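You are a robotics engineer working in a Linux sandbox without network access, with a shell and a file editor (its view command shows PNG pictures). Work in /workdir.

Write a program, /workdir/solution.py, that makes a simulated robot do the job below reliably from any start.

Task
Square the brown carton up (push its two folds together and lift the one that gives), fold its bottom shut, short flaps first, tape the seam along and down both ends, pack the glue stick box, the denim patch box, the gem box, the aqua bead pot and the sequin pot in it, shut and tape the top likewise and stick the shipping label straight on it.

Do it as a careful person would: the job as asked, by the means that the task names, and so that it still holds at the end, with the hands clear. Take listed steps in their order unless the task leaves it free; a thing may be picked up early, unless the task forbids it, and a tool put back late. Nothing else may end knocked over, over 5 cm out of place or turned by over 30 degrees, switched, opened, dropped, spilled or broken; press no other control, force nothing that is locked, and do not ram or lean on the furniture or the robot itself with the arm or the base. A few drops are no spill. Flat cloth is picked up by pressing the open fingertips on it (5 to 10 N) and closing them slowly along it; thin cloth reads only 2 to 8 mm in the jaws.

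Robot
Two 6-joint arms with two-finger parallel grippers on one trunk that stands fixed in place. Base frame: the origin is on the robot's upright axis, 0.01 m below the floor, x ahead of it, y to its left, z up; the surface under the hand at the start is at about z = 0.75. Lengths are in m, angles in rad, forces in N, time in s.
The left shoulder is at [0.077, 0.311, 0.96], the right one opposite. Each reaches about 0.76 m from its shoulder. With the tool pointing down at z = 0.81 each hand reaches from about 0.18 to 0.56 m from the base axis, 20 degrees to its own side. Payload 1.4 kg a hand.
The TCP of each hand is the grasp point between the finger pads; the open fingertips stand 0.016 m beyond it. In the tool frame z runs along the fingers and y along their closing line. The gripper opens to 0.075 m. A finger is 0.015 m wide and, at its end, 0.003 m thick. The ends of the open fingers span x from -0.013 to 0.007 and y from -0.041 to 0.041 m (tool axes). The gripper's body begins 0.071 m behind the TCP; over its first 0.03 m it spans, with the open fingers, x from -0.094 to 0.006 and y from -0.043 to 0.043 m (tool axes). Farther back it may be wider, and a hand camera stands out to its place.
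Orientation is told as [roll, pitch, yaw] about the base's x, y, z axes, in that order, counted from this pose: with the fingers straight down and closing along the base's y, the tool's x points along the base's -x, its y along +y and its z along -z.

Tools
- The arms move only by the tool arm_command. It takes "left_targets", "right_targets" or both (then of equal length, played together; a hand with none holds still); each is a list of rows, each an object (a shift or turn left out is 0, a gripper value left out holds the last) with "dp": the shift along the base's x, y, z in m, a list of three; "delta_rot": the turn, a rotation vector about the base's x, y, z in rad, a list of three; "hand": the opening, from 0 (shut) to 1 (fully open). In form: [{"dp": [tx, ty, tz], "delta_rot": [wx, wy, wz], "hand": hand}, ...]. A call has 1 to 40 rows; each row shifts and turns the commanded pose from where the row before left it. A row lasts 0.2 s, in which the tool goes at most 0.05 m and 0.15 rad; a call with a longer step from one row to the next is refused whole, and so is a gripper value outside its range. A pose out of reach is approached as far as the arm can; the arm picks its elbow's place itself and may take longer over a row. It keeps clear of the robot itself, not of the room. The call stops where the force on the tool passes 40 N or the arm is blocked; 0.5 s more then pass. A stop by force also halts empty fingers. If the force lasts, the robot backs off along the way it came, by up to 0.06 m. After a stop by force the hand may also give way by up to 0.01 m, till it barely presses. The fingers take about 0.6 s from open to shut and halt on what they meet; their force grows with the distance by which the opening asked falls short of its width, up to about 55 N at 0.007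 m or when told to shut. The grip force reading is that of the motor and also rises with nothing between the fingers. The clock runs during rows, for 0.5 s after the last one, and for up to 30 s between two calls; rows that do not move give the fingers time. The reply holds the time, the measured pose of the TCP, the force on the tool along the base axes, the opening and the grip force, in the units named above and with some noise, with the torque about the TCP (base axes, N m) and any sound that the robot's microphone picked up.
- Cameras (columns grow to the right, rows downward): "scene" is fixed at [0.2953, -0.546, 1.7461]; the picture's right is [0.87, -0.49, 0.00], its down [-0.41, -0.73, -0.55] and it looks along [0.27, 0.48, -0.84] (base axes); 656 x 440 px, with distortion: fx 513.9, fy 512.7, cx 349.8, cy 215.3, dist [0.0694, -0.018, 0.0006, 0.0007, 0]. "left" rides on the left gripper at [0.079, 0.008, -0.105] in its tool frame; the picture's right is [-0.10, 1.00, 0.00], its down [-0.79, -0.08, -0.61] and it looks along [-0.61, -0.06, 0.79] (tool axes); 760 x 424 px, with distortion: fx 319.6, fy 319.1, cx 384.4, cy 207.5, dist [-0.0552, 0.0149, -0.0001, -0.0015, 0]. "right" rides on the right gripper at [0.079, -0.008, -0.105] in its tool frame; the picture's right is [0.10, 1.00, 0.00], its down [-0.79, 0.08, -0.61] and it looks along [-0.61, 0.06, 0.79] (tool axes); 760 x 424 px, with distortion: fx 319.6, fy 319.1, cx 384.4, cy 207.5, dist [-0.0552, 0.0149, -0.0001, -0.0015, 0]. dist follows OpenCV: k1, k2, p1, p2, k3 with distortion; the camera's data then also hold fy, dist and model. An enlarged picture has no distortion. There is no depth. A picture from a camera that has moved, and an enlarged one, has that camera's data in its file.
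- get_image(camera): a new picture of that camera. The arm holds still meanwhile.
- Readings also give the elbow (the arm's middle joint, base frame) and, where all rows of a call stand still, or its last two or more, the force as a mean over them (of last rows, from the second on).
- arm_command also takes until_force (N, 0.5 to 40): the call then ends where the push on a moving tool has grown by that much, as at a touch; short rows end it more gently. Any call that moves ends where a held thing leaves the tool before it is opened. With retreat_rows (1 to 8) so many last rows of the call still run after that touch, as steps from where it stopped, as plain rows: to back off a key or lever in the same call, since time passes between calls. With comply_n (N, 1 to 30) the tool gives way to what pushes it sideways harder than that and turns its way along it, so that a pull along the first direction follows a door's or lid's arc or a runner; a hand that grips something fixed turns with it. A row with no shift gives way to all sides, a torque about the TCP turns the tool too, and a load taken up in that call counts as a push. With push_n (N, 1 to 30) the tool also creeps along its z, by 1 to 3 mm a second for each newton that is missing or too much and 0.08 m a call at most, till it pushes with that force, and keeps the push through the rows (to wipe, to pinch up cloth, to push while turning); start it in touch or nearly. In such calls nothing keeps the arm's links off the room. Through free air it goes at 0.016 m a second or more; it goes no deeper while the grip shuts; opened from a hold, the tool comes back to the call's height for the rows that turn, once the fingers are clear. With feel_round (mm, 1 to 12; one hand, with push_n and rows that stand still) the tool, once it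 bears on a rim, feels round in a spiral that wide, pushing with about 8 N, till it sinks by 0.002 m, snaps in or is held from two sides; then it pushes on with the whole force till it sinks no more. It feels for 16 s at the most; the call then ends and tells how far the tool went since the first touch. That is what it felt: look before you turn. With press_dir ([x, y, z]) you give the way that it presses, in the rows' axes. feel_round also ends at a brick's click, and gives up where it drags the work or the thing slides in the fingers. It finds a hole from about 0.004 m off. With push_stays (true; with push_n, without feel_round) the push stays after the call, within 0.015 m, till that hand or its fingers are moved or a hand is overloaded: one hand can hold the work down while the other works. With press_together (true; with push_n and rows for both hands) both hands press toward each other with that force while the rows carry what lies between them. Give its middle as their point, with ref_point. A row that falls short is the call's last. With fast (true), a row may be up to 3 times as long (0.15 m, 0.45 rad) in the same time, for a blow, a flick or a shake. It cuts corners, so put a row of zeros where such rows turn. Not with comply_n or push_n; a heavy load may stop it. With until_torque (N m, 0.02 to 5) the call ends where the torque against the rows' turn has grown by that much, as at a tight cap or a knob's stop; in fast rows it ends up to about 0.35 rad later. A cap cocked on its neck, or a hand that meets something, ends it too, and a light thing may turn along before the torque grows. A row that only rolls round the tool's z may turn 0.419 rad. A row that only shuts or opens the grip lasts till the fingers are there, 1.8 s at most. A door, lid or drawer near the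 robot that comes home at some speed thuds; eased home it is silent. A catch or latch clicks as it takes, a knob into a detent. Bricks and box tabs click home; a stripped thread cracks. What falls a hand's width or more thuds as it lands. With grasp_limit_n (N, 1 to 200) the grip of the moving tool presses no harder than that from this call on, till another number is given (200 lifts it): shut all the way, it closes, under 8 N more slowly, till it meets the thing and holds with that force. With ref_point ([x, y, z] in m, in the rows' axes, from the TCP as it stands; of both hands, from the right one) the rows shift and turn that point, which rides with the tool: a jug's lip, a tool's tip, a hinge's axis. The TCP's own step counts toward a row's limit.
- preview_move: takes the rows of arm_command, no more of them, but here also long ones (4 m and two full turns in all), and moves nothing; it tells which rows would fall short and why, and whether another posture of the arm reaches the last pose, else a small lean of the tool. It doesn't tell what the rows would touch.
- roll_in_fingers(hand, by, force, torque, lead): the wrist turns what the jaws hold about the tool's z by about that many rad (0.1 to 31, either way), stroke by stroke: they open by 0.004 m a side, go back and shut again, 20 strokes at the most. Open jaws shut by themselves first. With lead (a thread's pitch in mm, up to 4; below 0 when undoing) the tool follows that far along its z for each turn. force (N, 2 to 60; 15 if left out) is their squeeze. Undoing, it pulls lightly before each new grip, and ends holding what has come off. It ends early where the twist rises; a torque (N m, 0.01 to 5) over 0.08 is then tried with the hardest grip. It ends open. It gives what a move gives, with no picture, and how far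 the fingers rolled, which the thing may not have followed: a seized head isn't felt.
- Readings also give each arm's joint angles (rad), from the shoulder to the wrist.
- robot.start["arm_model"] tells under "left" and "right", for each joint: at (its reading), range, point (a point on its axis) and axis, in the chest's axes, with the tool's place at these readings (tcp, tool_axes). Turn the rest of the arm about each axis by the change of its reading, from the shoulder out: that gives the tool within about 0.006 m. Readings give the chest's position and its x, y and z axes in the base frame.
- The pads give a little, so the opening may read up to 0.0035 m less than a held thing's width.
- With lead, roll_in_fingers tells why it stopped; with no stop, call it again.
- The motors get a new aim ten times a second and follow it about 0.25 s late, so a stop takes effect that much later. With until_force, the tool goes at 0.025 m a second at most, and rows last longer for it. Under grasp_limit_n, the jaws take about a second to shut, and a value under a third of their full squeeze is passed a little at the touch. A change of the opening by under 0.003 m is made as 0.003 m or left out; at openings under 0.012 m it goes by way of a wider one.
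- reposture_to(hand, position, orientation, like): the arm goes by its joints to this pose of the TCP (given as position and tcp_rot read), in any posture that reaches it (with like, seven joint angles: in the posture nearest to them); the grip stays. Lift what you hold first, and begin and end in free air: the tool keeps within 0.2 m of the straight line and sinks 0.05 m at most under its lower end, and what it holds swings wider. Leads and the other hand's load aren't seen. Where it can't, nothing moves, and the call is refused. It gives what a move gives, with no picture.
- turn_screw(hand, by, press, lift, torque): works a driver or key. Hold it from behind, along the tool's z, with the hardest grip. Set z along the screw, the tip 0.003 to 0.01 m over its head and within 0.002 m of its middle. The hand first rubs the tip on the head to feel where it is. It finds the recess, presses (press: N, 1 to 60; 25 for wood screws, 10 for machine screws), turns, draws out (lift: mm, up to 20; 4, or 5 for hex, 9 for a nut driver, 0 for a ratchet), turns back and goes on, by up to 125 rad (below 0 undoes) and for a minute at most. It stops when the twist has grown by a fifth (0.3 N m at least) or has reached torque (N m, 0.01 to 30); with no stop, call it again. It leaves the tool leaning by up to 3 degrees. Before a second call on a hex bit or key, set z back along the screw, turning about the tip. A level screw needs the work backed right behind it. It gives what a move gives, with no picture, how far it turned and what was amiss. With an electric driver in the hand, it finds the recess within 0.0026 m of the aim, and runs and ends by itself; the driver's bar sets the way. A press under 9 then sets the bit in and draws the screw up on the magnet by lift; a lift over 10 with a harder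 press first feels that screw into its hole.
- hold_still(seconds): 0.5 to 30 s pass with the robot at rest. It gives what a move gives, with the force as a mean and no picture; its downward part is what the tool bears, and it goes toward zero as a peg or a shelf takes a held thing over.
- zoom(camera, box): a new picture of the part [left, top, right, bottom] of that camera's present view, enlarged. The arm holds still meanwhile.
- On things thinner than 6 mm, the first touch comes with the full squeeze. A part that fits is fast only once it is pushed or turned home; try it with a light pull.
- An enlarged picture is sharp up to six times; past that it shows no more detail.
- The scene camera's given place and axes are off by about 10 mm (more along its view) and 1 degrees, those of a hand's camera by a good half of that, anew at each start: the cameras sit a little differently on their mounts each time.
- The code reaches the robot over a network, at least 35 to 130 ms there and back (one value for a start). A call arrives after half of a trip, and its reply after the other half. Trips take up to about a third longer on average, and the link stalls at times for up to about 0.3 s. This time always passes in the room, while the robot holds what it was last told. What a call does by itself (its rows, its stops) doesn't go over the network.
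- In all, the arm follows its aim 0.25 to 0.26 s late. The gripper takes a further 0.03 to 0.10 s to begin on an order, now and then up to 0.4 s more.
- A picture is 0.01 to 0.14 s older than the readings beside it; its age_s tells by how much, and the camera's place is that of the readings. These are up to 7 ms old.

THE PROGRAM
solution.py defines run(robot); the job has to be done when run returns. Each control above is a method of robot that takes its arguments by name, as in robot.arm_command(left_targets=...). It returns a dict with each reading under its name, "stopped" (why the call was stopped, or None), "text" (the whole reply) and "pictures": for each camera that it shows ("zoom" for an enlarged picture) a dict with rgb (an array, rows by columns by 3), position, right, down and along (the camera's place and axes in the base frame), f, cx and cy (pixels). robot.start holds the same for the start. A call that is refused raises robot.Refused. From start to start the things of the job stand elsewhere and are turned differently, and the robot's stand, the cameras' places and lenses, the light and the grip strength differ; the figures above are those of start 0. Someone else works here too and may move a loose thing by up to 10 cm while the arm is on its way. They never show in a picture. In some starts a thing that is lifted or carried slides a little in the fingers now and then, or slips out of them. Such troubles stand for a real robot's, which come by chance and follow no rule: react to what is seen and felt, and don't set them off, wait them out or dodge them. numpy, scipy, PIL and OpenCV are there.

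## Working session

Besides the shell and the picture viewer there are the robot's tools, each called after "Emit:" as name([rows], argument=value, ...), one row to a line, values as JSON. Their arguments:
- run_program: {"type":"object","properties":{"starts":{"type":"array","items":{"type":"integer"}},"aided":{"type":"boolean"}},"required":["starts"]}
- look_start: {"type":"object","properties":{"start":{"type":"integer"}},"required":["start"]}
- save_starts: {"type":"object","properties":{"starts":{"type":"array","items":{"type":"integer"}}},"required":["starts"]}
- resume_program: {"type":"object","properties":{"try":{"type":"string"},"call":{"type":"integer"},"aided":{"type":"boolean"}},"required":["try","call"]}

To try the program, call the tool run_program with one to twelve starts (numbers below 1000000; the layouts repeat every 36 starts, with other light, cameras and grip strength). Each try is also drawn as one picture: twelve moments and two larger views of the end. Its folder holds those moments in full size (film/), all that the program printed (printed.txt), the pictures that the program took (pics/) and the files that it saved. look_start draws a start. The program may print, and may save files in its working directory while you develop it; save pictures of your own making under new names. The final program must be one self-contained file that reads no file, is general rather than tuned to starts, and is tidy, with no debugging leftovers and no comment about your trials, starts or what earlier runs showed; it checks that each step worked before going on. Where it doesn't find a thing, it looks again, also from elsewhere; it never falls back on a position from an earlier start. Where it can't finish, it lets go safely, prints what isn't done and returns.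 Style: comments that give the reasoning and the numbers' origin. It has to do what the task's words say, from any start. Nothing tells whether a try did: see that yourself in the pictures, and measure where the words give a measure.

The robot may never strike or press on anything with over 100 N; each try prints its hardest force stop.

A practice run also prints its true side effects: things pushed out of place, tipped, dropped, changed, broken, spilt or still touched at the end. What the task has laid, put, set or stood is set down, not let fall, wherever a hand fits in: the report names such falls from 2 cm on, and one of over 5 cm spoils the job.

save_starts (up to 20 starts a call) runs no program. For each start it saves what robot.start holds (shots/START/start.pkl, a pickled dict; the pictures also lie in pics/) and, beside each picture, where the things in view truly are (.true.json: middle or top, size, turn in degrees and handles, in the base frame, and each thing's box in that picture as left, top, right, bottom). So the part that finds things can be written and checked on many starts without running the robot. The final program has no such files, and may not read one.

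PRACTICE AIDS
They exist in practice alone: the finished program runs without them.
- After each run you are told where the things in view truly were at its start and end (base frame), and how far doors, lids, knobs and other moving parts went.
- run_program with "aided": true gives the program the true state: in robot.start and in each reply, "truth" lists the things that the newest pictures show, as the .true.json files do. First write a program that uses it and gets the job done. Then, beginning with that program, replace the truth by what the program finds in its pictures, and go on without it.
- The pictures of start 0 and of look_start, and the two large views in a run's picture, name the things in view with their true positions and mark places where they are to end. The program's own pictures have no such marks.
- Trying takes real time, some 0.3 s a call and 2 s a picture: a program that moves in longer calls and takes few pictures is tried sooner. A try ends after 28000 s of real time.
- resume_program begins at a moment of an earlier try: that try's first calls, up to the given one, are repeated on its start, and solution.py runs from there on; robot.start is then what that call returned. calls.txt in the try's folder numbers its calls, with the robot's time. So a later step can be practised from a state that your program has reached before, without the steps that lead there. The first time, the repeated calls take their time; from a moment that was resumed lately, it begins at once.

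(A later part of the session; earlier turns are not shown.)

Emit:
run_program(starts=[0,1,4,7,9,11,14,21,22,23,29,30], aided=true)

```text
start 0: the program ran to its end; ended at 2477 s after 1296 calls; force stops 2, the hardest at 70 N; side effects: order board was pushed out of place; picture: runs/067_start0/film.png
truly, at the start (base frame, m): brown carton middle [0.478, -0.066, 0.751], turned -73.0 degrees; glue stick box middle [0.406, 0.19, 0.77], turned 91.0 degrees; brown carton inside top [0.435, -0.079, 0.838], turned -73.0 degrees; denim patch box middle [0.486, 0.192, 0.769], turned 91.0 degrees; gem box middle [0.568, 0.193, 0.771], turned 91.0 degrees; aqua bead pot middle [0.647, 0.149, 0.777], turned 91.0 degrees; sequin pot middle [0.645, 0.239, 0.777], turned 91.0 degrees; shipping label middle [0.696, -0.415, 0.825], turned -90.0 degrees; red tape gun middle [0.478, -0.47, 0.779], turned -10.0 degrees; brown carton right bottom flap middle [0.453, -0.288, 0.754], turned to -0.0 degrees (shut 90.0, open 0.0); brown carton back bottom flap middle [0.439, -0.256, 0.761], turned to 0.0 degrees (shut 90.0, open 0.0); brown carton back wall middle [0.528, -0.228, 0.761], turned to 178.0 degrees (shut 90.0, open 0.0); brown carton front bottom flap middle [0.388, -0.094, 0.751], turned to 0.0 degrees (shut 90.0, open 0.0)
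truly, at the end (base frame, m): brown carton middle [0.524, -0.097, 0.802], turned -68.0 degrees; glue stick box middle [0.38, -0.117, 0.768], turned -77.0 degrees; brown carton inside top [0.444, -0.13, 0.758], turned -68.0 degrees; denim patch box middle [0.455, -0.062, 0.768], turned 106.0 degrees; gem box middle [0.416, -0.216, 0.77], turned 106.0 degrees; aqua bead pot middle [0.481, -0.216, 0.776], turned 45.0 degrees; sequin pot middle [0.472, -0.169, 0.776], turned 59.0 degrees; shipping label middle [0.696, -0.415, 0.825], turned -90.0 degrees; red tape gun middle [0.355, -0.619, 0.779], turned -131.0 degrees; brown carton back top flap middle [0.36, -0.158, 0.896], turned to -1.2 degrees (shut 90.0, open 0.0); brown carton right top flap middle [0.473, -0.2, 0.851], turned to 87.3 degrees (shut 90.0, open 0.0); brown carton right wall middle [0.488, -0.24, 0.802], turned to 91.7 degrees (shut 90.0, open 0.0); brown carton back wall middle [0.361, -0.158, 0.802], turned to 88.3 degrees (shut 90.0, open 0.0); brown carton right bottom flap middle [0.474, -0.2, 0.755], turned to 89.7 degrees (shut 90.0, open 0.0); order board middle [0.548, 0.27, 0.754], turned 70.0 degrees; brown carton back bottom flap middle [0.401, -0.142, 0.751], turned to 90.0 degrees (shut 90.0, open 0.0)
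truly, parts that move: brown carton right bottom flap turns from 90 (shut) to 0 (open) degrees: -0 at the start, -0.5 to 152.4 on the way, 89.7 at the end; brown carton back bottom flap turns from 90 (shut) to 0 (open) degrees: 0 at the start, -4.2 to 90.3 on the way, 90 at the end; brown carton back wall turns from 90 (shut) to 0 (open) degrees: 178 at the start, 46.9 to 178 on the way, 88.3 at the end; brown carton front bottom flap turns from 90 (shut) to 0 (open) degrees: 0 at the start, -3.7 to 90.3 on the way, 90 at the end; brown carton left bottom flap turns from 90 (shut) to 0 (open) degrees: 0 at the start, -4.8 to 133.4 on the way, 89.8 at the end; brown carton left wall turns from 90 (shut) to 0 (open) degrees: 2 at the start, 2 to 133.1 on the way, 91.7 at the end; brown carton left top flap turns from 90 (shut) to 0 (open) degrees: 0 at the start, -54 to 129.3 on the way, 75.3 at the end; brown carton front top flap turns from 90 (shut) to 0 (open) degrees: 0 at the start, -6.3 to 39.5 on the way, 16.3 at the end

start 1: the program ran to its end; ended at 2194 s after 1136 calls; force stops 1, the hardest at 40 N; side effects: none; picture: runs/067_start1/film.png
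truly, at the start (base frame, m): brown carton middle [0.354, 0.058, 0.74], turned -66.0 degrees; glue stick box middle [0.521, 0.338, 0.758], turned -89.0 degrees; brown carton inside top [0.313, 0.04, 0.827], turned -66.0 degrees; denim patch box middle [0.441, 0.337, 0.757], turned -89.0 degrees; gem box middle [0.359, 0.335, 0.759], turned -89.0 degrees; aqua bead pot middle [0.281, 0.379, 0.765], turned -89.0 degrees; sequin pot middle [0.282, 0.289, 0.765], turned -89.0 degrees; shipping label middle [0.573, -0.242, 0.813], turned -111.0 degrees; brown carton left bottom flap middle [0.257, 0.054, 0.747], turned to 0.0 degrees (shut 90.0, open 0.0); brown carton front bottom flap middle [0.268, 0.02, 0.74], turned to 0.0 degrees (shut 90.0, open 0.0); brown carton left wall middle [0.339, 0.09, 0.747], turned to 2.0 degrees (shut 90.0, open 0.0); brown carton back bottom flap middle [0.335, -0.136, 0.75], turned to 0.0 degrees (shut 90.0, open 0.0); brown carton back wall middle [0.421, -0.098, 0.75], turned to 178.0 degrees (shut 90.0, open 0.0); brown carton left top flap middle [0.422, 0.126, 0.747], turned to 0.0 degrees (shut 90.0, open 0.0); brown carton right bottom flap middle [0.353, -0.166, 0.743], turned to -0.0 degrees (shut 90.0, open 0.0); brown carton front top flap middle [0.44, 0.095, 0.74], turned to 0.0 degrees (shut 90.0, open 0.0)
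truly, at the end (base frame, m): brown carton middle [0.415, -0.09, 0.791], turned 144.0 degrees; shipping label middle [0.442, -0.054, 0.843], turned -127.0 degrees; red tape gun middle [0.343, -0.354, 0.767], turned -7.0 degrees; order board middle [0.402, 0.366, 0.742], turned -85.0 degrees; yellow backdrop cloth middle [0.542, -0.663, 0.765], its own corners [[0.489, -0.554, 0.739], [0.549, -0.62, 0.739], [0.599, -0.722, 0.767], [0.587, -0.613, 0.755]], 18% lying open
truly, parts that move: brown carton left bottom flap turns from 90 (shut) to 0 (open) degrees: 0 at the start, -0.1 to 140.9 on the way, 89.7 at the end; brown carton front bottom flap turns from 90 (shut) to 0 (open) degrees: 0 at the start, -1.6 to 90.3 on the way, 90 at the end; brown carton left wall turns from 90 (shut) to 0 (open) degrees: 2 at the start, 2 to 135 on the way, 90.7 at the end; brown carton back bottom flap turns from 90 (shut) to 0 (open) degrees: 0 at the start, -9.3 to 90.3 on the way, 90 at the end; brown carton back wall turns from 90 (shut) to 0 (open) degrees: 178 at the start, 45 to 178 on the way, 89.3 at the end; brown carton left top flap turns from 90 (shut) to 0 (open) degrees: 0 at the start, -51.9 to 131.5 on the way, 89.9 at the end; brown carton right bottom flap turns from 90 (shut) to 0 (open) degrees: -0 at the start, -0.3 to 127.7 on the way, 89.7 at the end; brown carton front top flap turns from 90 (shut) to 0 (open) degrees: 0 at the start, 0 to 90.3 on the way, 90.2 at the end

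start 4: the program ran to its end; ended at 2439 s after 1226 calls; force stops 0; side effects: none; picture: runs/067_start4/film.png
truly, at the start (base frame, m): brown carton middle [0.529, -0.127, 0.751], turned -90.0 degrees; glue stick box middle [0.679, 0.164, 0.769], turned -87.0 degrees; brown carton inside top [0.485, -0.127, 0.838], turned -90.0 degrees; denim patch box middle [0.599, 0.16, 0.768], turned -87.0 degrees; gem box middle [0.517, 0.155, 0.77], turned -87.0 degrees; aqua bead pot middle [0.437, 0.195, 0.776], turned -87.0 degrees; sequin pot middle [0.442, 0.105, 0.776], turned -87.0 degrees; shipping label middle [0.76, -0.427, 0.824], turned -99.0 degrees; brown carton front bottom flap middle [0.436, -0.127, 0.751], turned to 0.0 degrees (shut 90.0, open 0.0); brown carton left bottom flap middle [0.439, -0.092, 0.758], turned to 0.0 degrees (shut 90.0, open 0.0); brown carton back bottom flap middle [0.436, -0.297, 0.761], turned to 0.0 degrees (shut 90.0, open 0.0); brown carton right bottom flap middle [0.44, -0.332, 0.754], turned to -0.0 degrees (shut 90.0, open 0.0); brown carton left wall middle [0.529, -0.092, 0.758], turned to 2.0 degrees (shut 90.0, open 0.0); brown carton back wall middle [0.53, -0.297, 0.761], turned to 178.0 degrees (shut 90.0, open 0.0); brown carton left top flap middle [0.619, -0.091, 0.758], turned to 0.0 degrees (shut 90.0, open 0.0); brown carton front top flap middle [0.623, -0.126, 0.751], turned to 0.0 degrees (shut 90.0, open 0.0)
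truly, at the end (base frame, m): brown carton middle [0.368, -0.174, 0.802], turned 128.0 degrees; shipping label middle [0.76, -0.427, 0.824], turned -99.0 degrees; red tape gun middle [0.397, -0.579, 0.778], turned 28.0 degrees; brown carton front top flap middle [0.402, -0.147, 0.852], turned to 90.2 degrees (shut 90.0, open 0.0); brown carton left top flap middle [0.487, -0.183, 0.848], turned to 90.0 degrees (shut 90.0, open 0.0); brown carton left wall middle [0.513, -0.218, 0.802], turned to 91.6 degrees (shut 90.0, open 0.0)
truly, parts that move: brown carton front bottom flap turns from 90 (shut) to 0 (open) degrees: 0 at the start, -1.8 to 90.4 on the way, 90 at the end; brown carton left bottom flap turns from 90 (shut) to 0 (open) degrees: 0 at the start, 0 to 156.6 on the way, 89.7 at the end; brown carton back bottom flap turns from 90 (shut) to 0 (open) degrees: 0 at the start, -8.6 to 90.5 on the way, 90 at the end; brown carton right bottom flap turns from 90 (shut) to 0 (open) degrees: -0 at the start, -3.2 to 140.8 on the way, 89.7 at the end; brown carton left wall turns from 90 (shut) to 0 (open) degrees: 2 at the start, 2 to 134.3 on the way, 91.6 at the end; brown carton back wall turns from 90 (shut) to 0 (open) degrees: 178 at the start, 45.7 to 178 on the way, 88.4 at the end; brown carton left top flap turns from 90 (shut) to 0 (open) degrees: 0 at the start, -48.8 to 126.1 on the way, 90 at the end; brown carton front top flap turns from 90 (shut) to 0 (open) degrees: 0 at the start, -0.4 to 90.3 on the way, 90.2 at the end

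start 7: the program ran to its end; ended at 2113 s after 1062 calls; force stops 2, the hardest at 54 N; side effects: none; picture: runs/067_start7/film.png
truly, at the start (base frame, m): brown carton middle [0.408, 0.055, 0.739], turned -30.0 degrees; glue stick box middle [0.563, 0.292, 0.757], turned -103.0 degrees; brown carton inside top [0.385, 0.017, 0.826], turned -30.0 degrees; denim patch box middle [0.485, 0.31, 0.756], turned -103.0 degrees; gem box middle [0.405, 0.328, 0.758], turned -103.0 degrees; aqua bead pot middle [0.339, 0.389, 0.764], turned -103.0 degrees; sequin pot middle [0.319, 0.301, 0.764], turned -103.0 degrees; shipping label middle [0.624, -0.244, 0.812], turned -102.0 degrees; brown carton left bottom flap middle [0.332, -0.005, 0.746], turned to 0.0 degrees (shut 90.0, open 0.0); brown carton front bottom flap middle [0.36, -0.026, 0.739], turned to 0.0 degrees (shut 90.0, open 0.0); brown carton left wall middle [0.378, 0.073, 0.746], turned to 2.0 degrees (shut 90.0, open 0.0); brown carton back bottom flap middle [0.507, -0.112, 0.749], turned to 0.0 degrees (shut 90.0, open 0.0); brown carton left top flap middle [0.423, 0.15, 0.746], turned to 0.0 degrees (shut 90.0, open 0.0); brown carton front top flap middle [0.456, 0.136, 0.739], turned to 0.0 degrees (shut 90.0, open 0.0); brown carton back wall middle [0.554, -0.031, 0.749], turned to 178.0 degrees (shut 90.0, open 0.0); order board middle [0.446, 0.319, 0.741], turned -103.0 degrees
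truly, at the end (base frame, m): brown carton middle [0.405, -0.069, 0.789], turned 140.0 degrees; shipping label middle [0.435, -0.04, 0.842], turned -130.0 degrees; red tape gun middle [0.467, -0.39, 0.766], turned -4.0 degrees; order board middle [0.446, 0.319, 0.741], turned -103.0 degrees
truly, parts that move: brown carton left bottom flap turns from 90 (shut) to 0 (open) degrees: 0 at the start, 0 to 140.8 on the way, 89.7 at the end; brown carton front bottom flap turns from 90 (shut) to 0 (open) degrees: 0 at the start, -1.3 to 90.3 on the way, 90 at the end; brown carton left wall turns from 90 (shut) to 0 (open) degrees: 2 at the start, 2 to 133.9 on the way, 90.7 at the end; brown carton back bottom flap turns from 90 (shut) to 0 (open) degrees: 0 at the start, -7.7 to 90.3 on the way, 90 at the end; brown carton left top flap turns from 90 (shut) to 0 (open) degrees: 0 at the start, -52.8 to 130.6 on the way, 89.9 at the end; brown carton front top flap turns from 90 (shut) to 0 (open) degrees: 0 at the start, -0.3 to 90.3 on the way, 90.2 at the end; brown carton back wall turns from 90 (shut) to 0 (open) degrees: 178 at the start, 46.1 to 178 on the way, 89.3 at the end; brown carton right bottom flap turns from 90 (shut) to 0 (open) degrees: -0 at the start, -0.8 to 128.7 on the way, 89.7 at the end

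start 9: the program ran to its end; ended at 2886 s after 1443 calls; force stops 0; side effects: order label is still touched; picture: runs/067_start9/film.png
truly, at the start (base frame, m): brown carton middle [0.42, 0.048, 0.733], turned -110.0 degrees; glue stick box middle [0.445, 0.298, 0.751], turned 94.0 degrees; brown carton inside top [0.379, 0.063, 0.82], turned -110.0 degrees; denim patch box middle [0.525, 0.303, 0.75], turned 94.0 degrees; gem box middle [0.607, 0.308, 0.752], turned 94.0 degrees; aqua bead pot middle [0.688, 0.268, 0.758], turned 94.0 degrees; sequin pot middle [0.682, 0.358, 0.758], turned 94.0 degrees; shipping label middle [0.556, -0.303, 0.806], turned -103.0 degrees; brown carton back bottom flap middle [0.273, -0.079, 0.743], turned to 0.0 degrees (shut 90.0, open 0.0); brown carton right bottom flap middle [0.265, -0.113, 0.736], turned to -0.0 degrees (shut 90.0, open 0.0); brown carton back wall middle [0.361, -0.111, 0.743], turned to 178.0 degrees (shut 90.0, open 0.0); brown carton right wall middle [0.349, -0.145, 0.736], turned to 2.0 degrees (shut 90.0, open 0.0); brown carton front bottom flap middle [0.332, 0.08, 0.733], turned to 0.0 degrees (shut 90.0, open 0.0); brown carton left bottom flap middle [0.348, 0.112, 0.74], turned to 0.0 degrees (shut 90.0, open 0.0); brown carton left wall middle [0.433, 0.081, 0.74], turned to 2.0 degrees (shut 90.0, open 0.0); brown carton back top flap middle [0.449, -0.144, 0.743], turned to 0.0 degrees (shut 90.0, open 0.0)
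truly, at the end (base frame, m): brown carton middle [0.577, 0.031, 0.783], turned -42.0 degrees; shipping label middle [0.297, -0.458, 0.972], turned 0.0 degrees; red tape gun middle [0.34, -0.62, 0.76], turned -132.0 degrees; label feeder middle [0.582, -0.309, 0.769], turned -103.0 degrees; yellow backdrop cloth middle [0.529, -0.687, 0.758], its own corners [[0.477, -0.577, 0.732], [0.536, -0.644, 0.732], [0.584, -0.747, 0.76], [0.574, -0.638, 0.748]], 18% lying open; order board middle [0.576, 0.327, 0.735], turned 86.0 degrees
truly, parts that move: brown carton back bottom flap turns from 90 (shut) to 0 (open) degrees: 0 at the start, -1.6 to 90.4 on the way, 90 at the end; brown carton right bottom flap turns from 90 (shut) to 0 (open) degrees: -0 at the start, -0.5 to 141.1 on the way, 89.7 at the end; brown carton back wall turns from 90 (shut) to 0 (open) degrees: 178 at the start, 45 to 178 on the way, 89.9 at the end; brown carton right wall turns from 90 (shut) to 0 (open) degrees: 2 at the start, 2 to 135 on the way, 90.1 at the end; brown carton front bottom flap turns from 90 (shut) to 0 (open) degrees: 0 at the start, 0 to 90.7 on the way, 90 at the end; brown carton left bottom flap turns from 90 (shut) to 0 (open) degrees: 0 at the start, -0.8 to 169.6 on the way, 89.7 at the end; brown carton left wall turns from 90 (shut) to 0 (open) degrees: 2 at the start, 2 to 135 on the way, 90.1 at the end; brown carton back top flap turns from 90 (shut) to 0 (open) degrees: 0 at the start, -11.9 to 90.3 on the way, 90.2 at the end

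start 11: the program ran to its end; ended at 2425 s after 1208 calls; force stops 0; side effects: none; picture: runs/067_start11/film.png
truly, at the start (base frame, m): brown carton middle [0.372, 0.126, 0.735], turned -84.0 degrees; glue stick box middle [0.218, 0.349, 0.753], turned 96.0 degrees; brown carton inside top [0.328, 0.121, 0.821], turned -84.0 degrees; denim patch box middle [0.297, 0.358, 0.752], turned 96.0 degrees; gem box middle [0.379, 0.367, 0.754], turned 96.0 degrees; aqua bead pot middle [0.461, 0.331, 0.76], turned 96.0 degrees; sequin pot middle [0.451, 0.421, 0.76], turned 96.0 degrees; shipping label middle [0.61, -0.197, 0.808], turned -84.0 degrees; brown carton back bottom flap middle [0.296, -0.053, 0.744], turned to 0.0 degrees (shut 90.0, open 0.0); brown carton back wall middle [0.39, -0.043, 0.744], turned to 178.0 degrees (shut 90.0, open 0.0); brown carton front bottom flap middle [0.279, 0.116, 0.735], turned to 0.0 degrees (shut 90.0, open 0.0); brown carton left bottom flap middle [0.279, 0.152, 0.742], turned to 0.0 degrees (shut 90.0, open 0.0); brown carton left wall middle [0.369, 0.161, 0.742], turned to 2.0 degrees (shut 90.0, open 0.0); order board middle [0.337, 0.362, 0.737], turned 96.0 degrees; brown carton back top flap middle [0.483, -0.034, 0.744], turned to 0.0 degrees (shut 90.0, open 0.0); brown carton front top flap middle [0.465, 0.135, 0.735], turned to 0.0 degrees (shut 90.0, open 0.0)
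truly, at the end (base frame, m): brown carton middle [0.356, -0.068, 0.785], turned 114.0 degrees; shipping label middle [0.474, -0.018, 0.838], turned -152.0 degrees; order board middle [0.337, 0.362, 0.737], turned 96.0 degrees; red tape gun middle [0.398, -0.287, 0.762], turned 6.0 degrees; denim shorts middle [0.49, 0.639, 0.766], its own corners (two of the hem, then the upper outer ends) [[0.484, 0.593, 0.734], [0.612, 0.615, 0.734], [0.6, 0.719, 0.738], [0.45, 0.729, 0.735]], the middle of its top edge [0.563, 0.667, 0.734], 18% lying open; brown carton left top flap middle [0.468, -0.106, 0.832], turned to 89.9 degrees (shut 90.0, open 0.0); brown carton left wall middle [0.485, -0.145, 0.785], turned to 90.4 degrees (shut 90.0, open 0.0)
truly, parts that move: brown carton back bottom flap turns from 90 (shut) to 0 (open) degrees: 0 at the start, -6.1 to 90.3 on the way, 90 at the end; brown carton back wall turns from 90 (shut) to 0 (open) degrees: 178 at the start, 45.5 to 178 on the way, 89.6 at the end; brown carton front bottom flap turns from 90 (shut) to 0 (open) degrees: 0 at the start, -45.7 to 90.3 on the way, 90 at the end; brown carton left bottom flap turns from 90 (shut) to 0 (open) degrees: 0 at the start, 0 to 129.6 on the way, 89.7 at the end; brown carton left wall turns from 90 (shut) to 0 (open) degrees: 2 at the start, 2 to 134.5 on the way, 90.4 at the end; brown carton back top flap turns from 90 (shut) to 0 (open) degrees: 0 at the start, -2.4 to 90.3 on the way, 90.1 at the end; brown carton front top flap turns from 90 (shut) to 0 (open) degrees: 0 at the start, -4.4 to 90.3 on the way, 90.1 at the end; brown carton left top flap turns from 90 (shut) to 0 (open) degrees: 0 at the start, -53.4 to 141.3 on the way, 89.9 at the end

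start 14: the program ran to its end; ended at 562 s after 348 calls; force stops 2, the hardest at 44 N; side effects: none; picture: runs/067_start14/film.png
truly, at the start (base frame, m): brown carton middle [0.422, 0.011, 0.748], turned -104.0 degrees; glue stick box middle [0.433, 0.254, 0.767], turned 94.0 degrees; brown carton inside top [0.379, 0.022, 0.835], turned -104.0 degrees; denim patch box middle [0.513, 0.26, 0.766], turned 94.0 degrees; gem box middle [0.595, 0.266, 0.768], turned 94.0 degrees; aqua bead pot middle [0.676, 0.227, 0.774], turned 94.0 degrees; sequin pot middle [0.669, 0.317, 0.774], turned 94.0 degrees; shipping label middle [0.64, -0.319, 0.822], turned -93.0 degrees; brown carton back bottom flap middle [0.291, -0.132, 0.758], turned to 0.0 degrees (shut 90.0, open 0.0); brown carton front bottom flap middle [0.331, 0.033, 0.748], turned to 0.0 degrees (shut 90.0, open 0.0); brown carton left bottom flap middle [0.343, 0.067, 0.755], turned to 0.0 degrees (shut 90.0, open 0.0); brown carton right bottom flap middle [0.286, -0.167, 0.751], turned to -0.0 degrees (shut 90.0, open 0.0); brown carton back wall middle [0.382, -0.154, 0.758], turned to 178.0 degrees (shut 90.0, open 0.0); brown carton left wall middle [0.431, 0.045, 0.755], turned to 2.0 degrees (shut 90.0, open 0.0); brown carton back top flap middle [0.473, -0.176, 0.758], turned to 0.0 degrees (shut 90.0, open 0.0); brown carton front top flap middle [0.514, -0.011, 0.748], turned to 0.0 degrees (shut 90.0, open 0.0)
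truly, at the end (base frame, m): brown carton middle [0.387, 0.042, 0.748], turned -99.0 degrees; glue stick box middle [0.457, 0.324, 0.767], turned 80.0 degrees; brown carton inside top [0.343, 0.049, 0.835], turned -99.0 degrees; denim patch box middle [0.536, 0.31, 0.766], turned 80.0 degrees; gem box middle [0.617, 0.296, 0.768], turned 80.0 degrees; aqua bead pot middle [0.685, 0.238, 0.774], turned 80.0 degrees; sequin pot middle [0.701, 0.327, 0.774], turned 80.0 degrees; shipping label middle [0.64, -0.319, 0.822], turned -93.0 degrees; red tape gun middle [0.369, -0.604, 0.776], turned -130.0 degrees; brown carton right wall middle [0.355, -0.16, 0.751], turned to 2.0 degrees (shut 90.0, open 0.0); brown carton right bottom flap middle [0.266, -0.146, 0.751], turned to -0.1 degrees (shut 90.0, open 0.0); brown carton right top flap middle [0.444, -0.174, 0.751], turned to -0.1 degrees (shut 90.0, open 0.0); brown carton back wall middle [0.361, -0.126, 0.758], turned to 178.0 degrees (shut 90.0, open 0.0); brown carton back bottom flap middle [0.268, -0.111, 0.758], turned to 0.5 degrees (shut 90.0, open 0.0); order board middle [0.575, 0.304, 0.751], turned 80.0 degrees; denim shorts middle [0.633, 0.513, 0.78], its own corners (two of the hem, then the upper outer ends) [[0.621, 0.468, 0.748], [0.751, 0.474, 0.748], [0.752, 0.578, 0.752], [0.604, 0.607, 0.749]], the middle of its top edge [0.709, 0.532, 0.748], 18% lying open
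truly, parts that move: brown carton back bottom flap turns from 90 (shut) to 0 (open) degrees: 0 at the start, -0.1 to 0.5 on the way, 0.5 at the end; brown carton front bottom flap turns from 90 (shut) to 0 (open) degrees: 0 at the start, 0 to 0.5 on the way, 0.4 at the end; brown carton left bottom flap turns from 90 (shut) to 0 (open) degrees: 0 at the start, -0.5 to 0 on the way, -0.1 at the end; brown carton right bottom flap turns from 90 (shut) to 0 (open) degrees: -0 at the start, -0.1 to 0.3 on the way, -0.1 at the end; brown carton back wall turns from 90 (shut) to 0 (open) degrees: 178 at the start, 177.9 to 178 on the way, 178 at the end; brown carton left wall turns from 90 (shut) to 0 (open) degrees: 2 at the start, 2 to 2.1 on the way, 2 at the end; brown carton back top flap turns from 90 (shut) to 0 (open) degrees: 0 at the start, -1.9 to 0.6 on the way, 0.4 at the end; brown carton front top flap turns from 90 (shut) to 0 (open) degrees: 0 at the start, -0.1 to 0.1 on the way, 0 at the end

start 21: the program ran to its end; ended at 2224 s after 1069 calls; force stops 0; side effects: none; picture: runs/067_start21/film.png
truly, at the start (base frame, m): brown carton middle [0.425, -0.105, 0.738], turned -98.0 degrees; glue stick box middle [0.588, 0.16, 0.756], turned -88.0 degrees; brown carton inside top [0.381, -0.098, 0.825], turned -98.0 degrees; denim patch box middle [0.508, 0.157, 0.755], turned -88.0 degrees; gem box middle [0.426, 0.154, 0.757], turned -88.0 degrees; aqua bead pot middle [0.347, 0.196, 0.763], turned -88.0 degrees; sequin pot middle [0.35, 0.106, 0.763], turned -88.0 degrees; shipping label middle [0.637, -0.413, 0.811], turned -87.0 degrees; brown carton back bottom flap middle [0.307, -0.259, 0.748], turned to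 0.0 degrees (shut 90.0, open 0.0); brown carton back wall middle [0.4, -0.273, 0.748], turned to 178.0 degrees (shut 90.0, open 0.0); brown carton front bottom flap middle [0.332, -0.091, 0.738], turned to 0.0 degrees (shut 90.0, open 0.0); brown carton left bottom flap middle [0.341, -0.057, 0.745], turned to 0.0 degrees (shut 90.0, open 0.0); brown carton left wall middle [0.43, -0.07, 0.745], turned to 2.0 degrees (shut 90.0, open 0.0); brown carton back top flap middle [0.492, -0.287, 0.748], turned to 0.0 degrees (shut 90.0, open 0.0); brown carton front top flap middle [0.517, -0.119, 0.738], turned to 0.0 degrees (shut 90.0, open 0.0); brown carton left top flap middle [0.519, -0.083, 0.745], turned to 0.0 degrees (shut 90.0, open 0.0)
truly, at the end (base frame, m): brown carton middle [0.515, -0.063, 0.788], turned -53.0 degrees; shipping label middle [0.637, -0.413, 0.811], turned -87.0 degrees; red tape gun middle [0.341, -0.656, 0.765], turned -137.0 degrees; brown carton back wall middle [0.376, -0.167, 0.788], turned to 89.6 degrees (shut 90.0, open 0.0); brown carton back top flap middle [0.411, -0.141, 0.839], turned to 90.2 degrees (shut 90.0, open 0.0); brown carton right top flap middle [0.494, -0.177, 0.835], turned to 89.9 degrees (shut 90.0, open 0.0); brown carton right wall middle [0.52, -0.212, 0.788], turned to 90.4 degrees (shut 90.0, open 0.0); order board middle [0.467, 0.186, 0.74], turned -87.0 degrees; brown carton back bottom flap middle [0.411, -0.141, 0.738], turned to 90.0 degrees (shut 90.0, open 0.0)
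truly, parts that move: brown carton back bottom flap turns from 90 (shut) to 0 (open) degrees: 0 at the start, -7.9 to 90.3 on the way, 90 at the end; brown carton back wall turns from 90 (shut) to 0 (open) degrees: 178 at the start, 45.3 to 178 on the way, 89.6 at the end; brown carton front bottom flap turns from 90 (shut) to 0 (open) degrees: 0 at the start, -1.9 to 90.5 on the way, 90 at the end; brown carton left bottom flap turns from 90 (shut) to 0 (open) degrees: 0 at the start, -1.3 to 158.8 on the way, 89.7 at the end; brown carton left wall turns from 90 (shut) to 0 (open) degrees: 2 at the start, 2 to 134.7 on the way, 90.4 at the end; brown carton back top flap turns from 90 (shut) to 0 (open) degrees: 0 at the start, -0.2 to 90.3 on the way, 90.2 at the end; brown carton front top flap turns from 90 (shut) to 0 (open) degrees: 0 at the start, -6.3 to 90.3 on the way, 89.6 at the end; brown carton left top flap turns from 90 (shut) to 0 (open) degrees: 0 at the start, -78 to 135.2 on the way, 89.9 at the end

start 22: the program ran to its end; ended at 1880 s after 941 calls; force stops 0; side effects: none; picture: runs/067_start22/film.png
truly, at the start (base frame, m): brown carton middle [0.445, 0.067, 0.739], turned -88.0 degrees; glue stick box middle [0.582, 0.352, 0.757], turned -90.0 degrees; brown carton inside top [0.401, 0.065, 0.826], turned -88.0 degrees; denim patch box middle [0.502, 0.352, 0.756], turned -90.0 degrees; gem box middle [0.42, 0.351, 0.758], turned -90.0 degrees; aqua bead pot middle [0.342, 0.396, 0.764], turned -90.0 degrees; sequin pot middle [0.343, 0.306, 0.764], turned -90.0 degrees; shipping label middle [0.676, -0.252, 0.812], turned -88.0 degrees; brown carton front bottom flap middle [0.351, 0.063, 0.739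], turned to 0.0 degrees (shut 90.0, open 0.0); brown carton back bottom flap middle [0.358, -0.106, 0.749], turned to 0.0 degrees (shut 90.0, open 0.0); brown carton left bottom flap middle [0.354, 0.099, 0.746], turned to 0.0 degrees (shut 90.0, open 0.0); brown carton right bottom flap middle [0.363, -0.141, 0.742], turned to -0.0 degrees (shut 90.0, open 0.0); brown carton back wall middle [0.452, -0.103, 0.749], turned to 178.0 degrees (shut 90.0, open 0.0); brown carton left wall middle [0.444, 0.102, 0.746], turned to 2.0 degrees (shut 90.0, open 0.0); brown carton right wall middle [0.453, -0.138, 0.742], turned to 2.0 degrees (shut 90.0, open 0.0); brown carton front top flap middle [0.539, 0.07, 0.739], turned to 0.0 degrees (shut 90.0, open 0.0)
truly, at the end (base frame, m): brown carton middle [0.387, -0.065, 0.79], turned 145.0 degrees; shipping label middle [0.415, -0.033, 0.842], turned -127.0 degrees; red tape gun middle [0.448, -0.35, 0.766], turned 3.0 degrees; order board middle [0.462, 0.351, 0.741], turned -90.0 degrees
truly, parts that move: brown carton front bottom flap turns from 90 (shut) to 0 (open) degrees: 0 at the start, -1.5 to 90.4 on the way, 90 at the end; brown carton back bottom flap turns from 90 (shut) to 0 (open) degrees: 0 at the start, -7.8 to 90.5 on the way, 90 at the end; brown carton left bottom flap turns from 90 (shut) to 0 (open) degrees: 0 at the start, -0.2 to 140.3 on the way, 89.7 at the end; brown carton right bottom flap turns from 90 (shut) to 0 (open) degrees: -0 at the start, -1.7 to 164.1 on the way, 89.7 at the end; brown carton back wall turns from 90 (shut) to 0 (open) degrees: 178 at the start, 45 to 178 on the way, 90.4 at the end; brown carton left wall turns from 90 (shut) to 0 (open) degrees: 2 at the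 start, 2 to 135 on the way, 89.6 at the end; brown carton right wall turns from 90 (shut) to 0 (open) degrees: 2 at the start, 2 to 135 on the way, 89.6 at the end; brown carton front top flap turns from 90 (shut) to 0 (open) degrees: 0 at the start, -1 to 90.3 on the way, 90.2 at the end

start 23: the program ran to its end; ended at 2380 s after 1220 calls; force stops 0; side effects: none; picture: runs/067_start23/film.png
truly, at the start (base frame, m): glue stick box middle [0.706, 0.442, 0.761], turned -94.0 degrees; brown carton inside top [0.462, 0.169, 0.829], turned -90.0 degrees; denim patch box middle [0.626, 0.448, 0.76], turned -94.0 degrees; gem box middle [0.544, 0.454, 0.762], turned -94.0 degrees; aqua bead pot middle [0.47, 0.504, 0.768], turned -94.0 degrees; sequin pot middle [0.463, 0.415, 0.768], turned -94.0 degrees; shipping label middle [0.758, -0.11, 0.816], turned -85.0 degrees; brown carton back bottom flap middle [0.412, -0.001, 0.752], turned to 0.0 degrees (shut 90.0, open 0.0); brown carton right bottom flap middle [0.416, -0.036, 0.746], turned to -0.0 degrees (shut 90.0, open 0.0); brown carton front bottom flap middle [0.413, 0.169, 0.743], turned to 0.0 degrees (shut 90.0, open 0.0); brown carton back wall middle [0.506, -0.001, 0.752], turned to 178.0 degrees (shut 90.0, open 0.0); brown carton left bottom flap middle [0.417, 0.204, 0.749], turned to 0.0 degrees (shut 90.0, open 0.0); brown carton right wall middle [0.506, -0.037, 0.746], turned to 2.0 degrees (shut 90.0, open 0.0); brown carton left wall middle [0.507, 0.204, 0.749], turned to 2.0 degrees (shut 90.0, open 0.0); order board middle [0.586, 0.451, 0.745], turned -94.0 degrees; brown carton back top flap middle [0.6, -0.002, 0.752], turned to 0.0 degrees (shut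 90.0, open 0.0)
truly, at the end (base frame, m): brown carton middle [0.52, 0.046, 0.793], turned -42.0 degrees; shipping label middle [0.431, -0.056, 0.846], turned -132.0 degrees; order board middle [0.586, 0.458, 0.745], turned -94.0 degrees
truly, parts that move: brown carton back bottom flap turns from 90 (shut) to 0 (open) degrees: 0 at the start, -12 to 90.3 on the way, 90 at the end; brown carton right bottom flap turns from 90 (shut) to 0 (open) degrees: -0 at the start, -0 to 149.1 on the way, 89.7 at the end; brown carton front bottom flap turns from 90 (shut) to 0 (open) degrees: 0 at the start, -3.1 to 90.4 on the way, 90 at the end; brown carton back wall turns from 90 (shut) to 0 (open) degrees: 178 at the start, 45.1 to 178 on the way, 89.3 at the end; brown carton left bottom flap turns from 90 (shut) to 0 (open) degrees: 0 at the start, -3.2 to 151.8 on the way, 89.7 at the end; brown carton right wall turns from 90 (shut) to 0 (open) degrees: 2 at the start, 2 to 134.9 on the way, 90.7 at the end; brown carton left wall turns from 90 (shut) to 0 (open) degrees: 2 at the start, 2 to 134.9 on the way, 90.7 at the end; brown carton back top flap turns from 90 (shut) to 0 (open) degrees: 0 at the start, -2.2 to 90.3 on the way, 90.1 at the end

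start 29: the program ran to its end; ended at 2012 s after 988 calls; force stops 0; side effects: none; picture: runs/067_start29/film.png
truly, at the start (base frame, m): brown carton middle [0.506, 0.025, 0.733], turned -86.0 degrees; glue stick box middle [0.714, 0.309, 0.751], turned -85.0 degrees; brown carton inside top [0.461, 0.022, 0.82], turned -86.0 degrees; denim patch box middle [0.635, 0.301, 0.75], turned -85.0 degrees; gem box middle [0.553, 0.293, 0.752], turned -85.0 degrees; aqua bead pot middle [0.471, 0.331, 0.758], turned -85.0 degrees; sequin pot middle [0.48, 0.241, 0.758], turned -85.0 degrees; shipping label middle [0.715, -0.299, 0.807], turned -94.0 degrees; brown carton front bottom flap middle [0.412, 0.018, 0.733], turned to 0.0 degrees (shut 90.0, open 0.0); brown carton left bottom flap middle [0.413, 0.054, 0.74], turned to 0.0 degrees (shut 90.0, open 0.0); brown carton back bottom flap middle [0.425, -0.151, 0.743], turned to 0.0 degrees (shut 90.0, open 0.0); brown carton right bottom flap middle [0.431, -0.186, 0.736], turned to -0.0 degrees (shut 90.0, open 0.0); order board middle [0.595, 0.297, 0.735], turned -85.0 degrees; brown carton left wall middle [0.503, 0.06, 0.74], turned to 2.0 degrees (shut 90.0, open 0.0); brown carton back wall middle [0.519, -0.144, 0.743], turned to 178.0 degrees (shut 90.0, open 0.0); brown carton right wall middle [0.521, -0.179, 0.736], turned to 2.0 degrees (shut 90.0, open 0.0)
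truly, at the end (base frame, m): brown carton middle [0.506, 0.035, 0.784], turned -47.0 degrees; shipping label middle [0.41, -0.06, 0.836], turned -137.0 degrees; red tape gun middle [0.497, -0.423, 0.76], turned -12.0 degrees
truly, parts that move: brown carton front bottom flap turns from 90 (shut) to 0 (open) degrees: 0 at the start, -1.3 to 90.6 on the way, 90 at the end; brown carton left bottom flap turns from 90 (shut) to 0 (open) degrees: 0 at the start, -2.5 to 171.7 on the way, 89.7 at the end; brown carton back bottom flap turns from 90 (shut) to 0 (open) degrees: 0 at the start, -9 to 90.5 on the way, 90 at the end; brown carton right bottom flap turns from 90 (shut) to 0 (open) degrees: -0 at the start, -0.2 to 138.9 on the way, 89.7 at the end; brown carton left wall turns from 90 (shut) to 0 (open) degrees: 2 at the start, 2 to 135 on the way, 90 at the end; brown carton back wall turns from 90 (shut) to 0 (open) degrees: 178 at the start, 45 to 178 on the way, 90 at the end; brown carton right wall turns from 90 (shut) to 0 (open) degrees: 2 at the start, 2 to 135 on the way, 90 at the end; brown carton left top flap turns from 90 (shut) to 0 (open) degrees: 0 at the start, -53.9 to 141.4 on the way, 89.9 at the end

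start 30: the program ran to its end; ended at 2904 s after 1487 calls; force stops 0; side effects: none; picture: runs/067_start30/film.png
truly, at the start (base frame, m): brown carton middle [0.351, -0.066, 0.743], turned -59.0 degrees; glue stick box middle [0.5, 0.222, 0.761], turned -91.0 degrees; brown carton inside top [0.313, -0.089, 0.829], turned -59.0 degrees; denim patch box middle [0.42, 0.223, 0.76], turned -91.0 degrees; gem box middle [0.338, 0.223, 0.762], turned -91.0 degrees; aqua bead pot middle [0.26, 0.269, 0.768], turned -91.0 degrees; sequin pot middle [0.26, 0.179, 0.768], turned -91.0 degrees; shipping label middle [0.551, -0.37, 0.816], turned -102.0 degrees; red tape gun middle [0.334, -0.448, 0.77], turned -5.0 degrees; order board middle [0.38, 0.223, 0.745], turned -91.0 degrees; brown carton right bottom flap middle [0.379, -0.288, 0.746], turned to -0.0 degrees (shut 90.0, open 0.0); brown carton back bottom flap middle [0.358, -0.26, 0.752], turned to 0.0 degrees (shut 90.0, open 0.0); brown carton left top flap middle [0.411, 0.01, 0.75], turned to 0.0 degrees (shut 90.0, open 0.0); brown carton left wall middle [0.333, -0.036, 0.75], turned to 2.0 degrees (shut 90.0, open 0.0); brown carton front top flap middle [0.432, -0.018, 0.743], turned to 0.0 degrees (shut 90.0, open 0.0); brown carton back wall middle [0.438, -0.212, 0.752], turned to 178.0 degrees (shut 90.0, open 0.0)
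truly, at the end (base frame, m): brown carton middle [0.5, -0.014, 0.793], turned -57.0 degrees; denim patch box middle [0.428, 0.007, 0.759], turned 122.0 degrees; gem box middle [0.436, -0.145, 0.761], turned -56.0 degrees; shipping label middle [0.551, -0.37, 0.816], turned -102.0 degrees; red tape gun middle [0.34, -0.627, 0.77], turned -125.0 degrees; brown carton back top flap middle [0.323, -0.127, 0.867], turned to -57.6 degrees (shut 90.0, open 0.0); order board middle [0.381, 0.238, 0.745], turned -86.0 degrees; label feeder middle [0.576, -0.375, 0.778], turned -102.0 degrees; denim shorts middle [0.593, 0.457, 0.774], its own corners (two of the hem, then the upper outer ends) [[0.578, 0.413, 0.742], [0.708, 0.411, 0.742], [0.716, 0.515, 0.746], [0.571, 0.553, 0.743]], the middle of its top edge [0.67, 0.471, 0.742], 18% lying open; brown carton back wall middle [0.353, -0.107, 0.793], turned to 89.4 degrees (shut 90.0, open 0.0); brown carton right top flap middle [0.47, -0.126, 0.842], turned to 87.9 degrees (shut 90.0, open 0.0); brown carton right wall middle [0.493, -0.163, 0.793], turned to 90.6 degrees (shut 90.0, open 0.0)
truly, parts that move: brown carton right bottom flap turns from 90 (shut) to 0 (open) degrees: -0 at the start, -2.8 to 142.4 on the way, 89.7 at the end; brown carton back bottom flap turns from 90 (shut) to 0 (open) degrees: 0 at the start, -8 to 90.4 on the way, 90 at the end; brown carton left top flap turns from 90 (shut) to 0 (open) degrees: 0 at the start, -53 to 141.3 on the way, 86.8 at the end; brown carton left wall turns from 90 (shut) to 0 (open) degrees: 2 at the start, 2 to 135 on the way, 90.6 at the end; brown carton front top flap turns from 90 (shut) to 0 (open) degrees: 0 at the start, -3.7 to 90.3 on the way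, 50.8 at the end; brown carton back wall turns from 90 (shut) to 0 (open) degrees: 178 at the start, 45 to 178 on the way, 89.4 at the end; brown carton front bottom flap turns from 90 (shut) to 0 (open) degrees: 0 at the start, -2.4 to 90.6 on the way, 90 at the end; brown carton left bottom flap turns from 90 (shut) to 0 (open) degrees: 0 at the start, -0.7 to 163.5 on the way, 89.7 at the end
```

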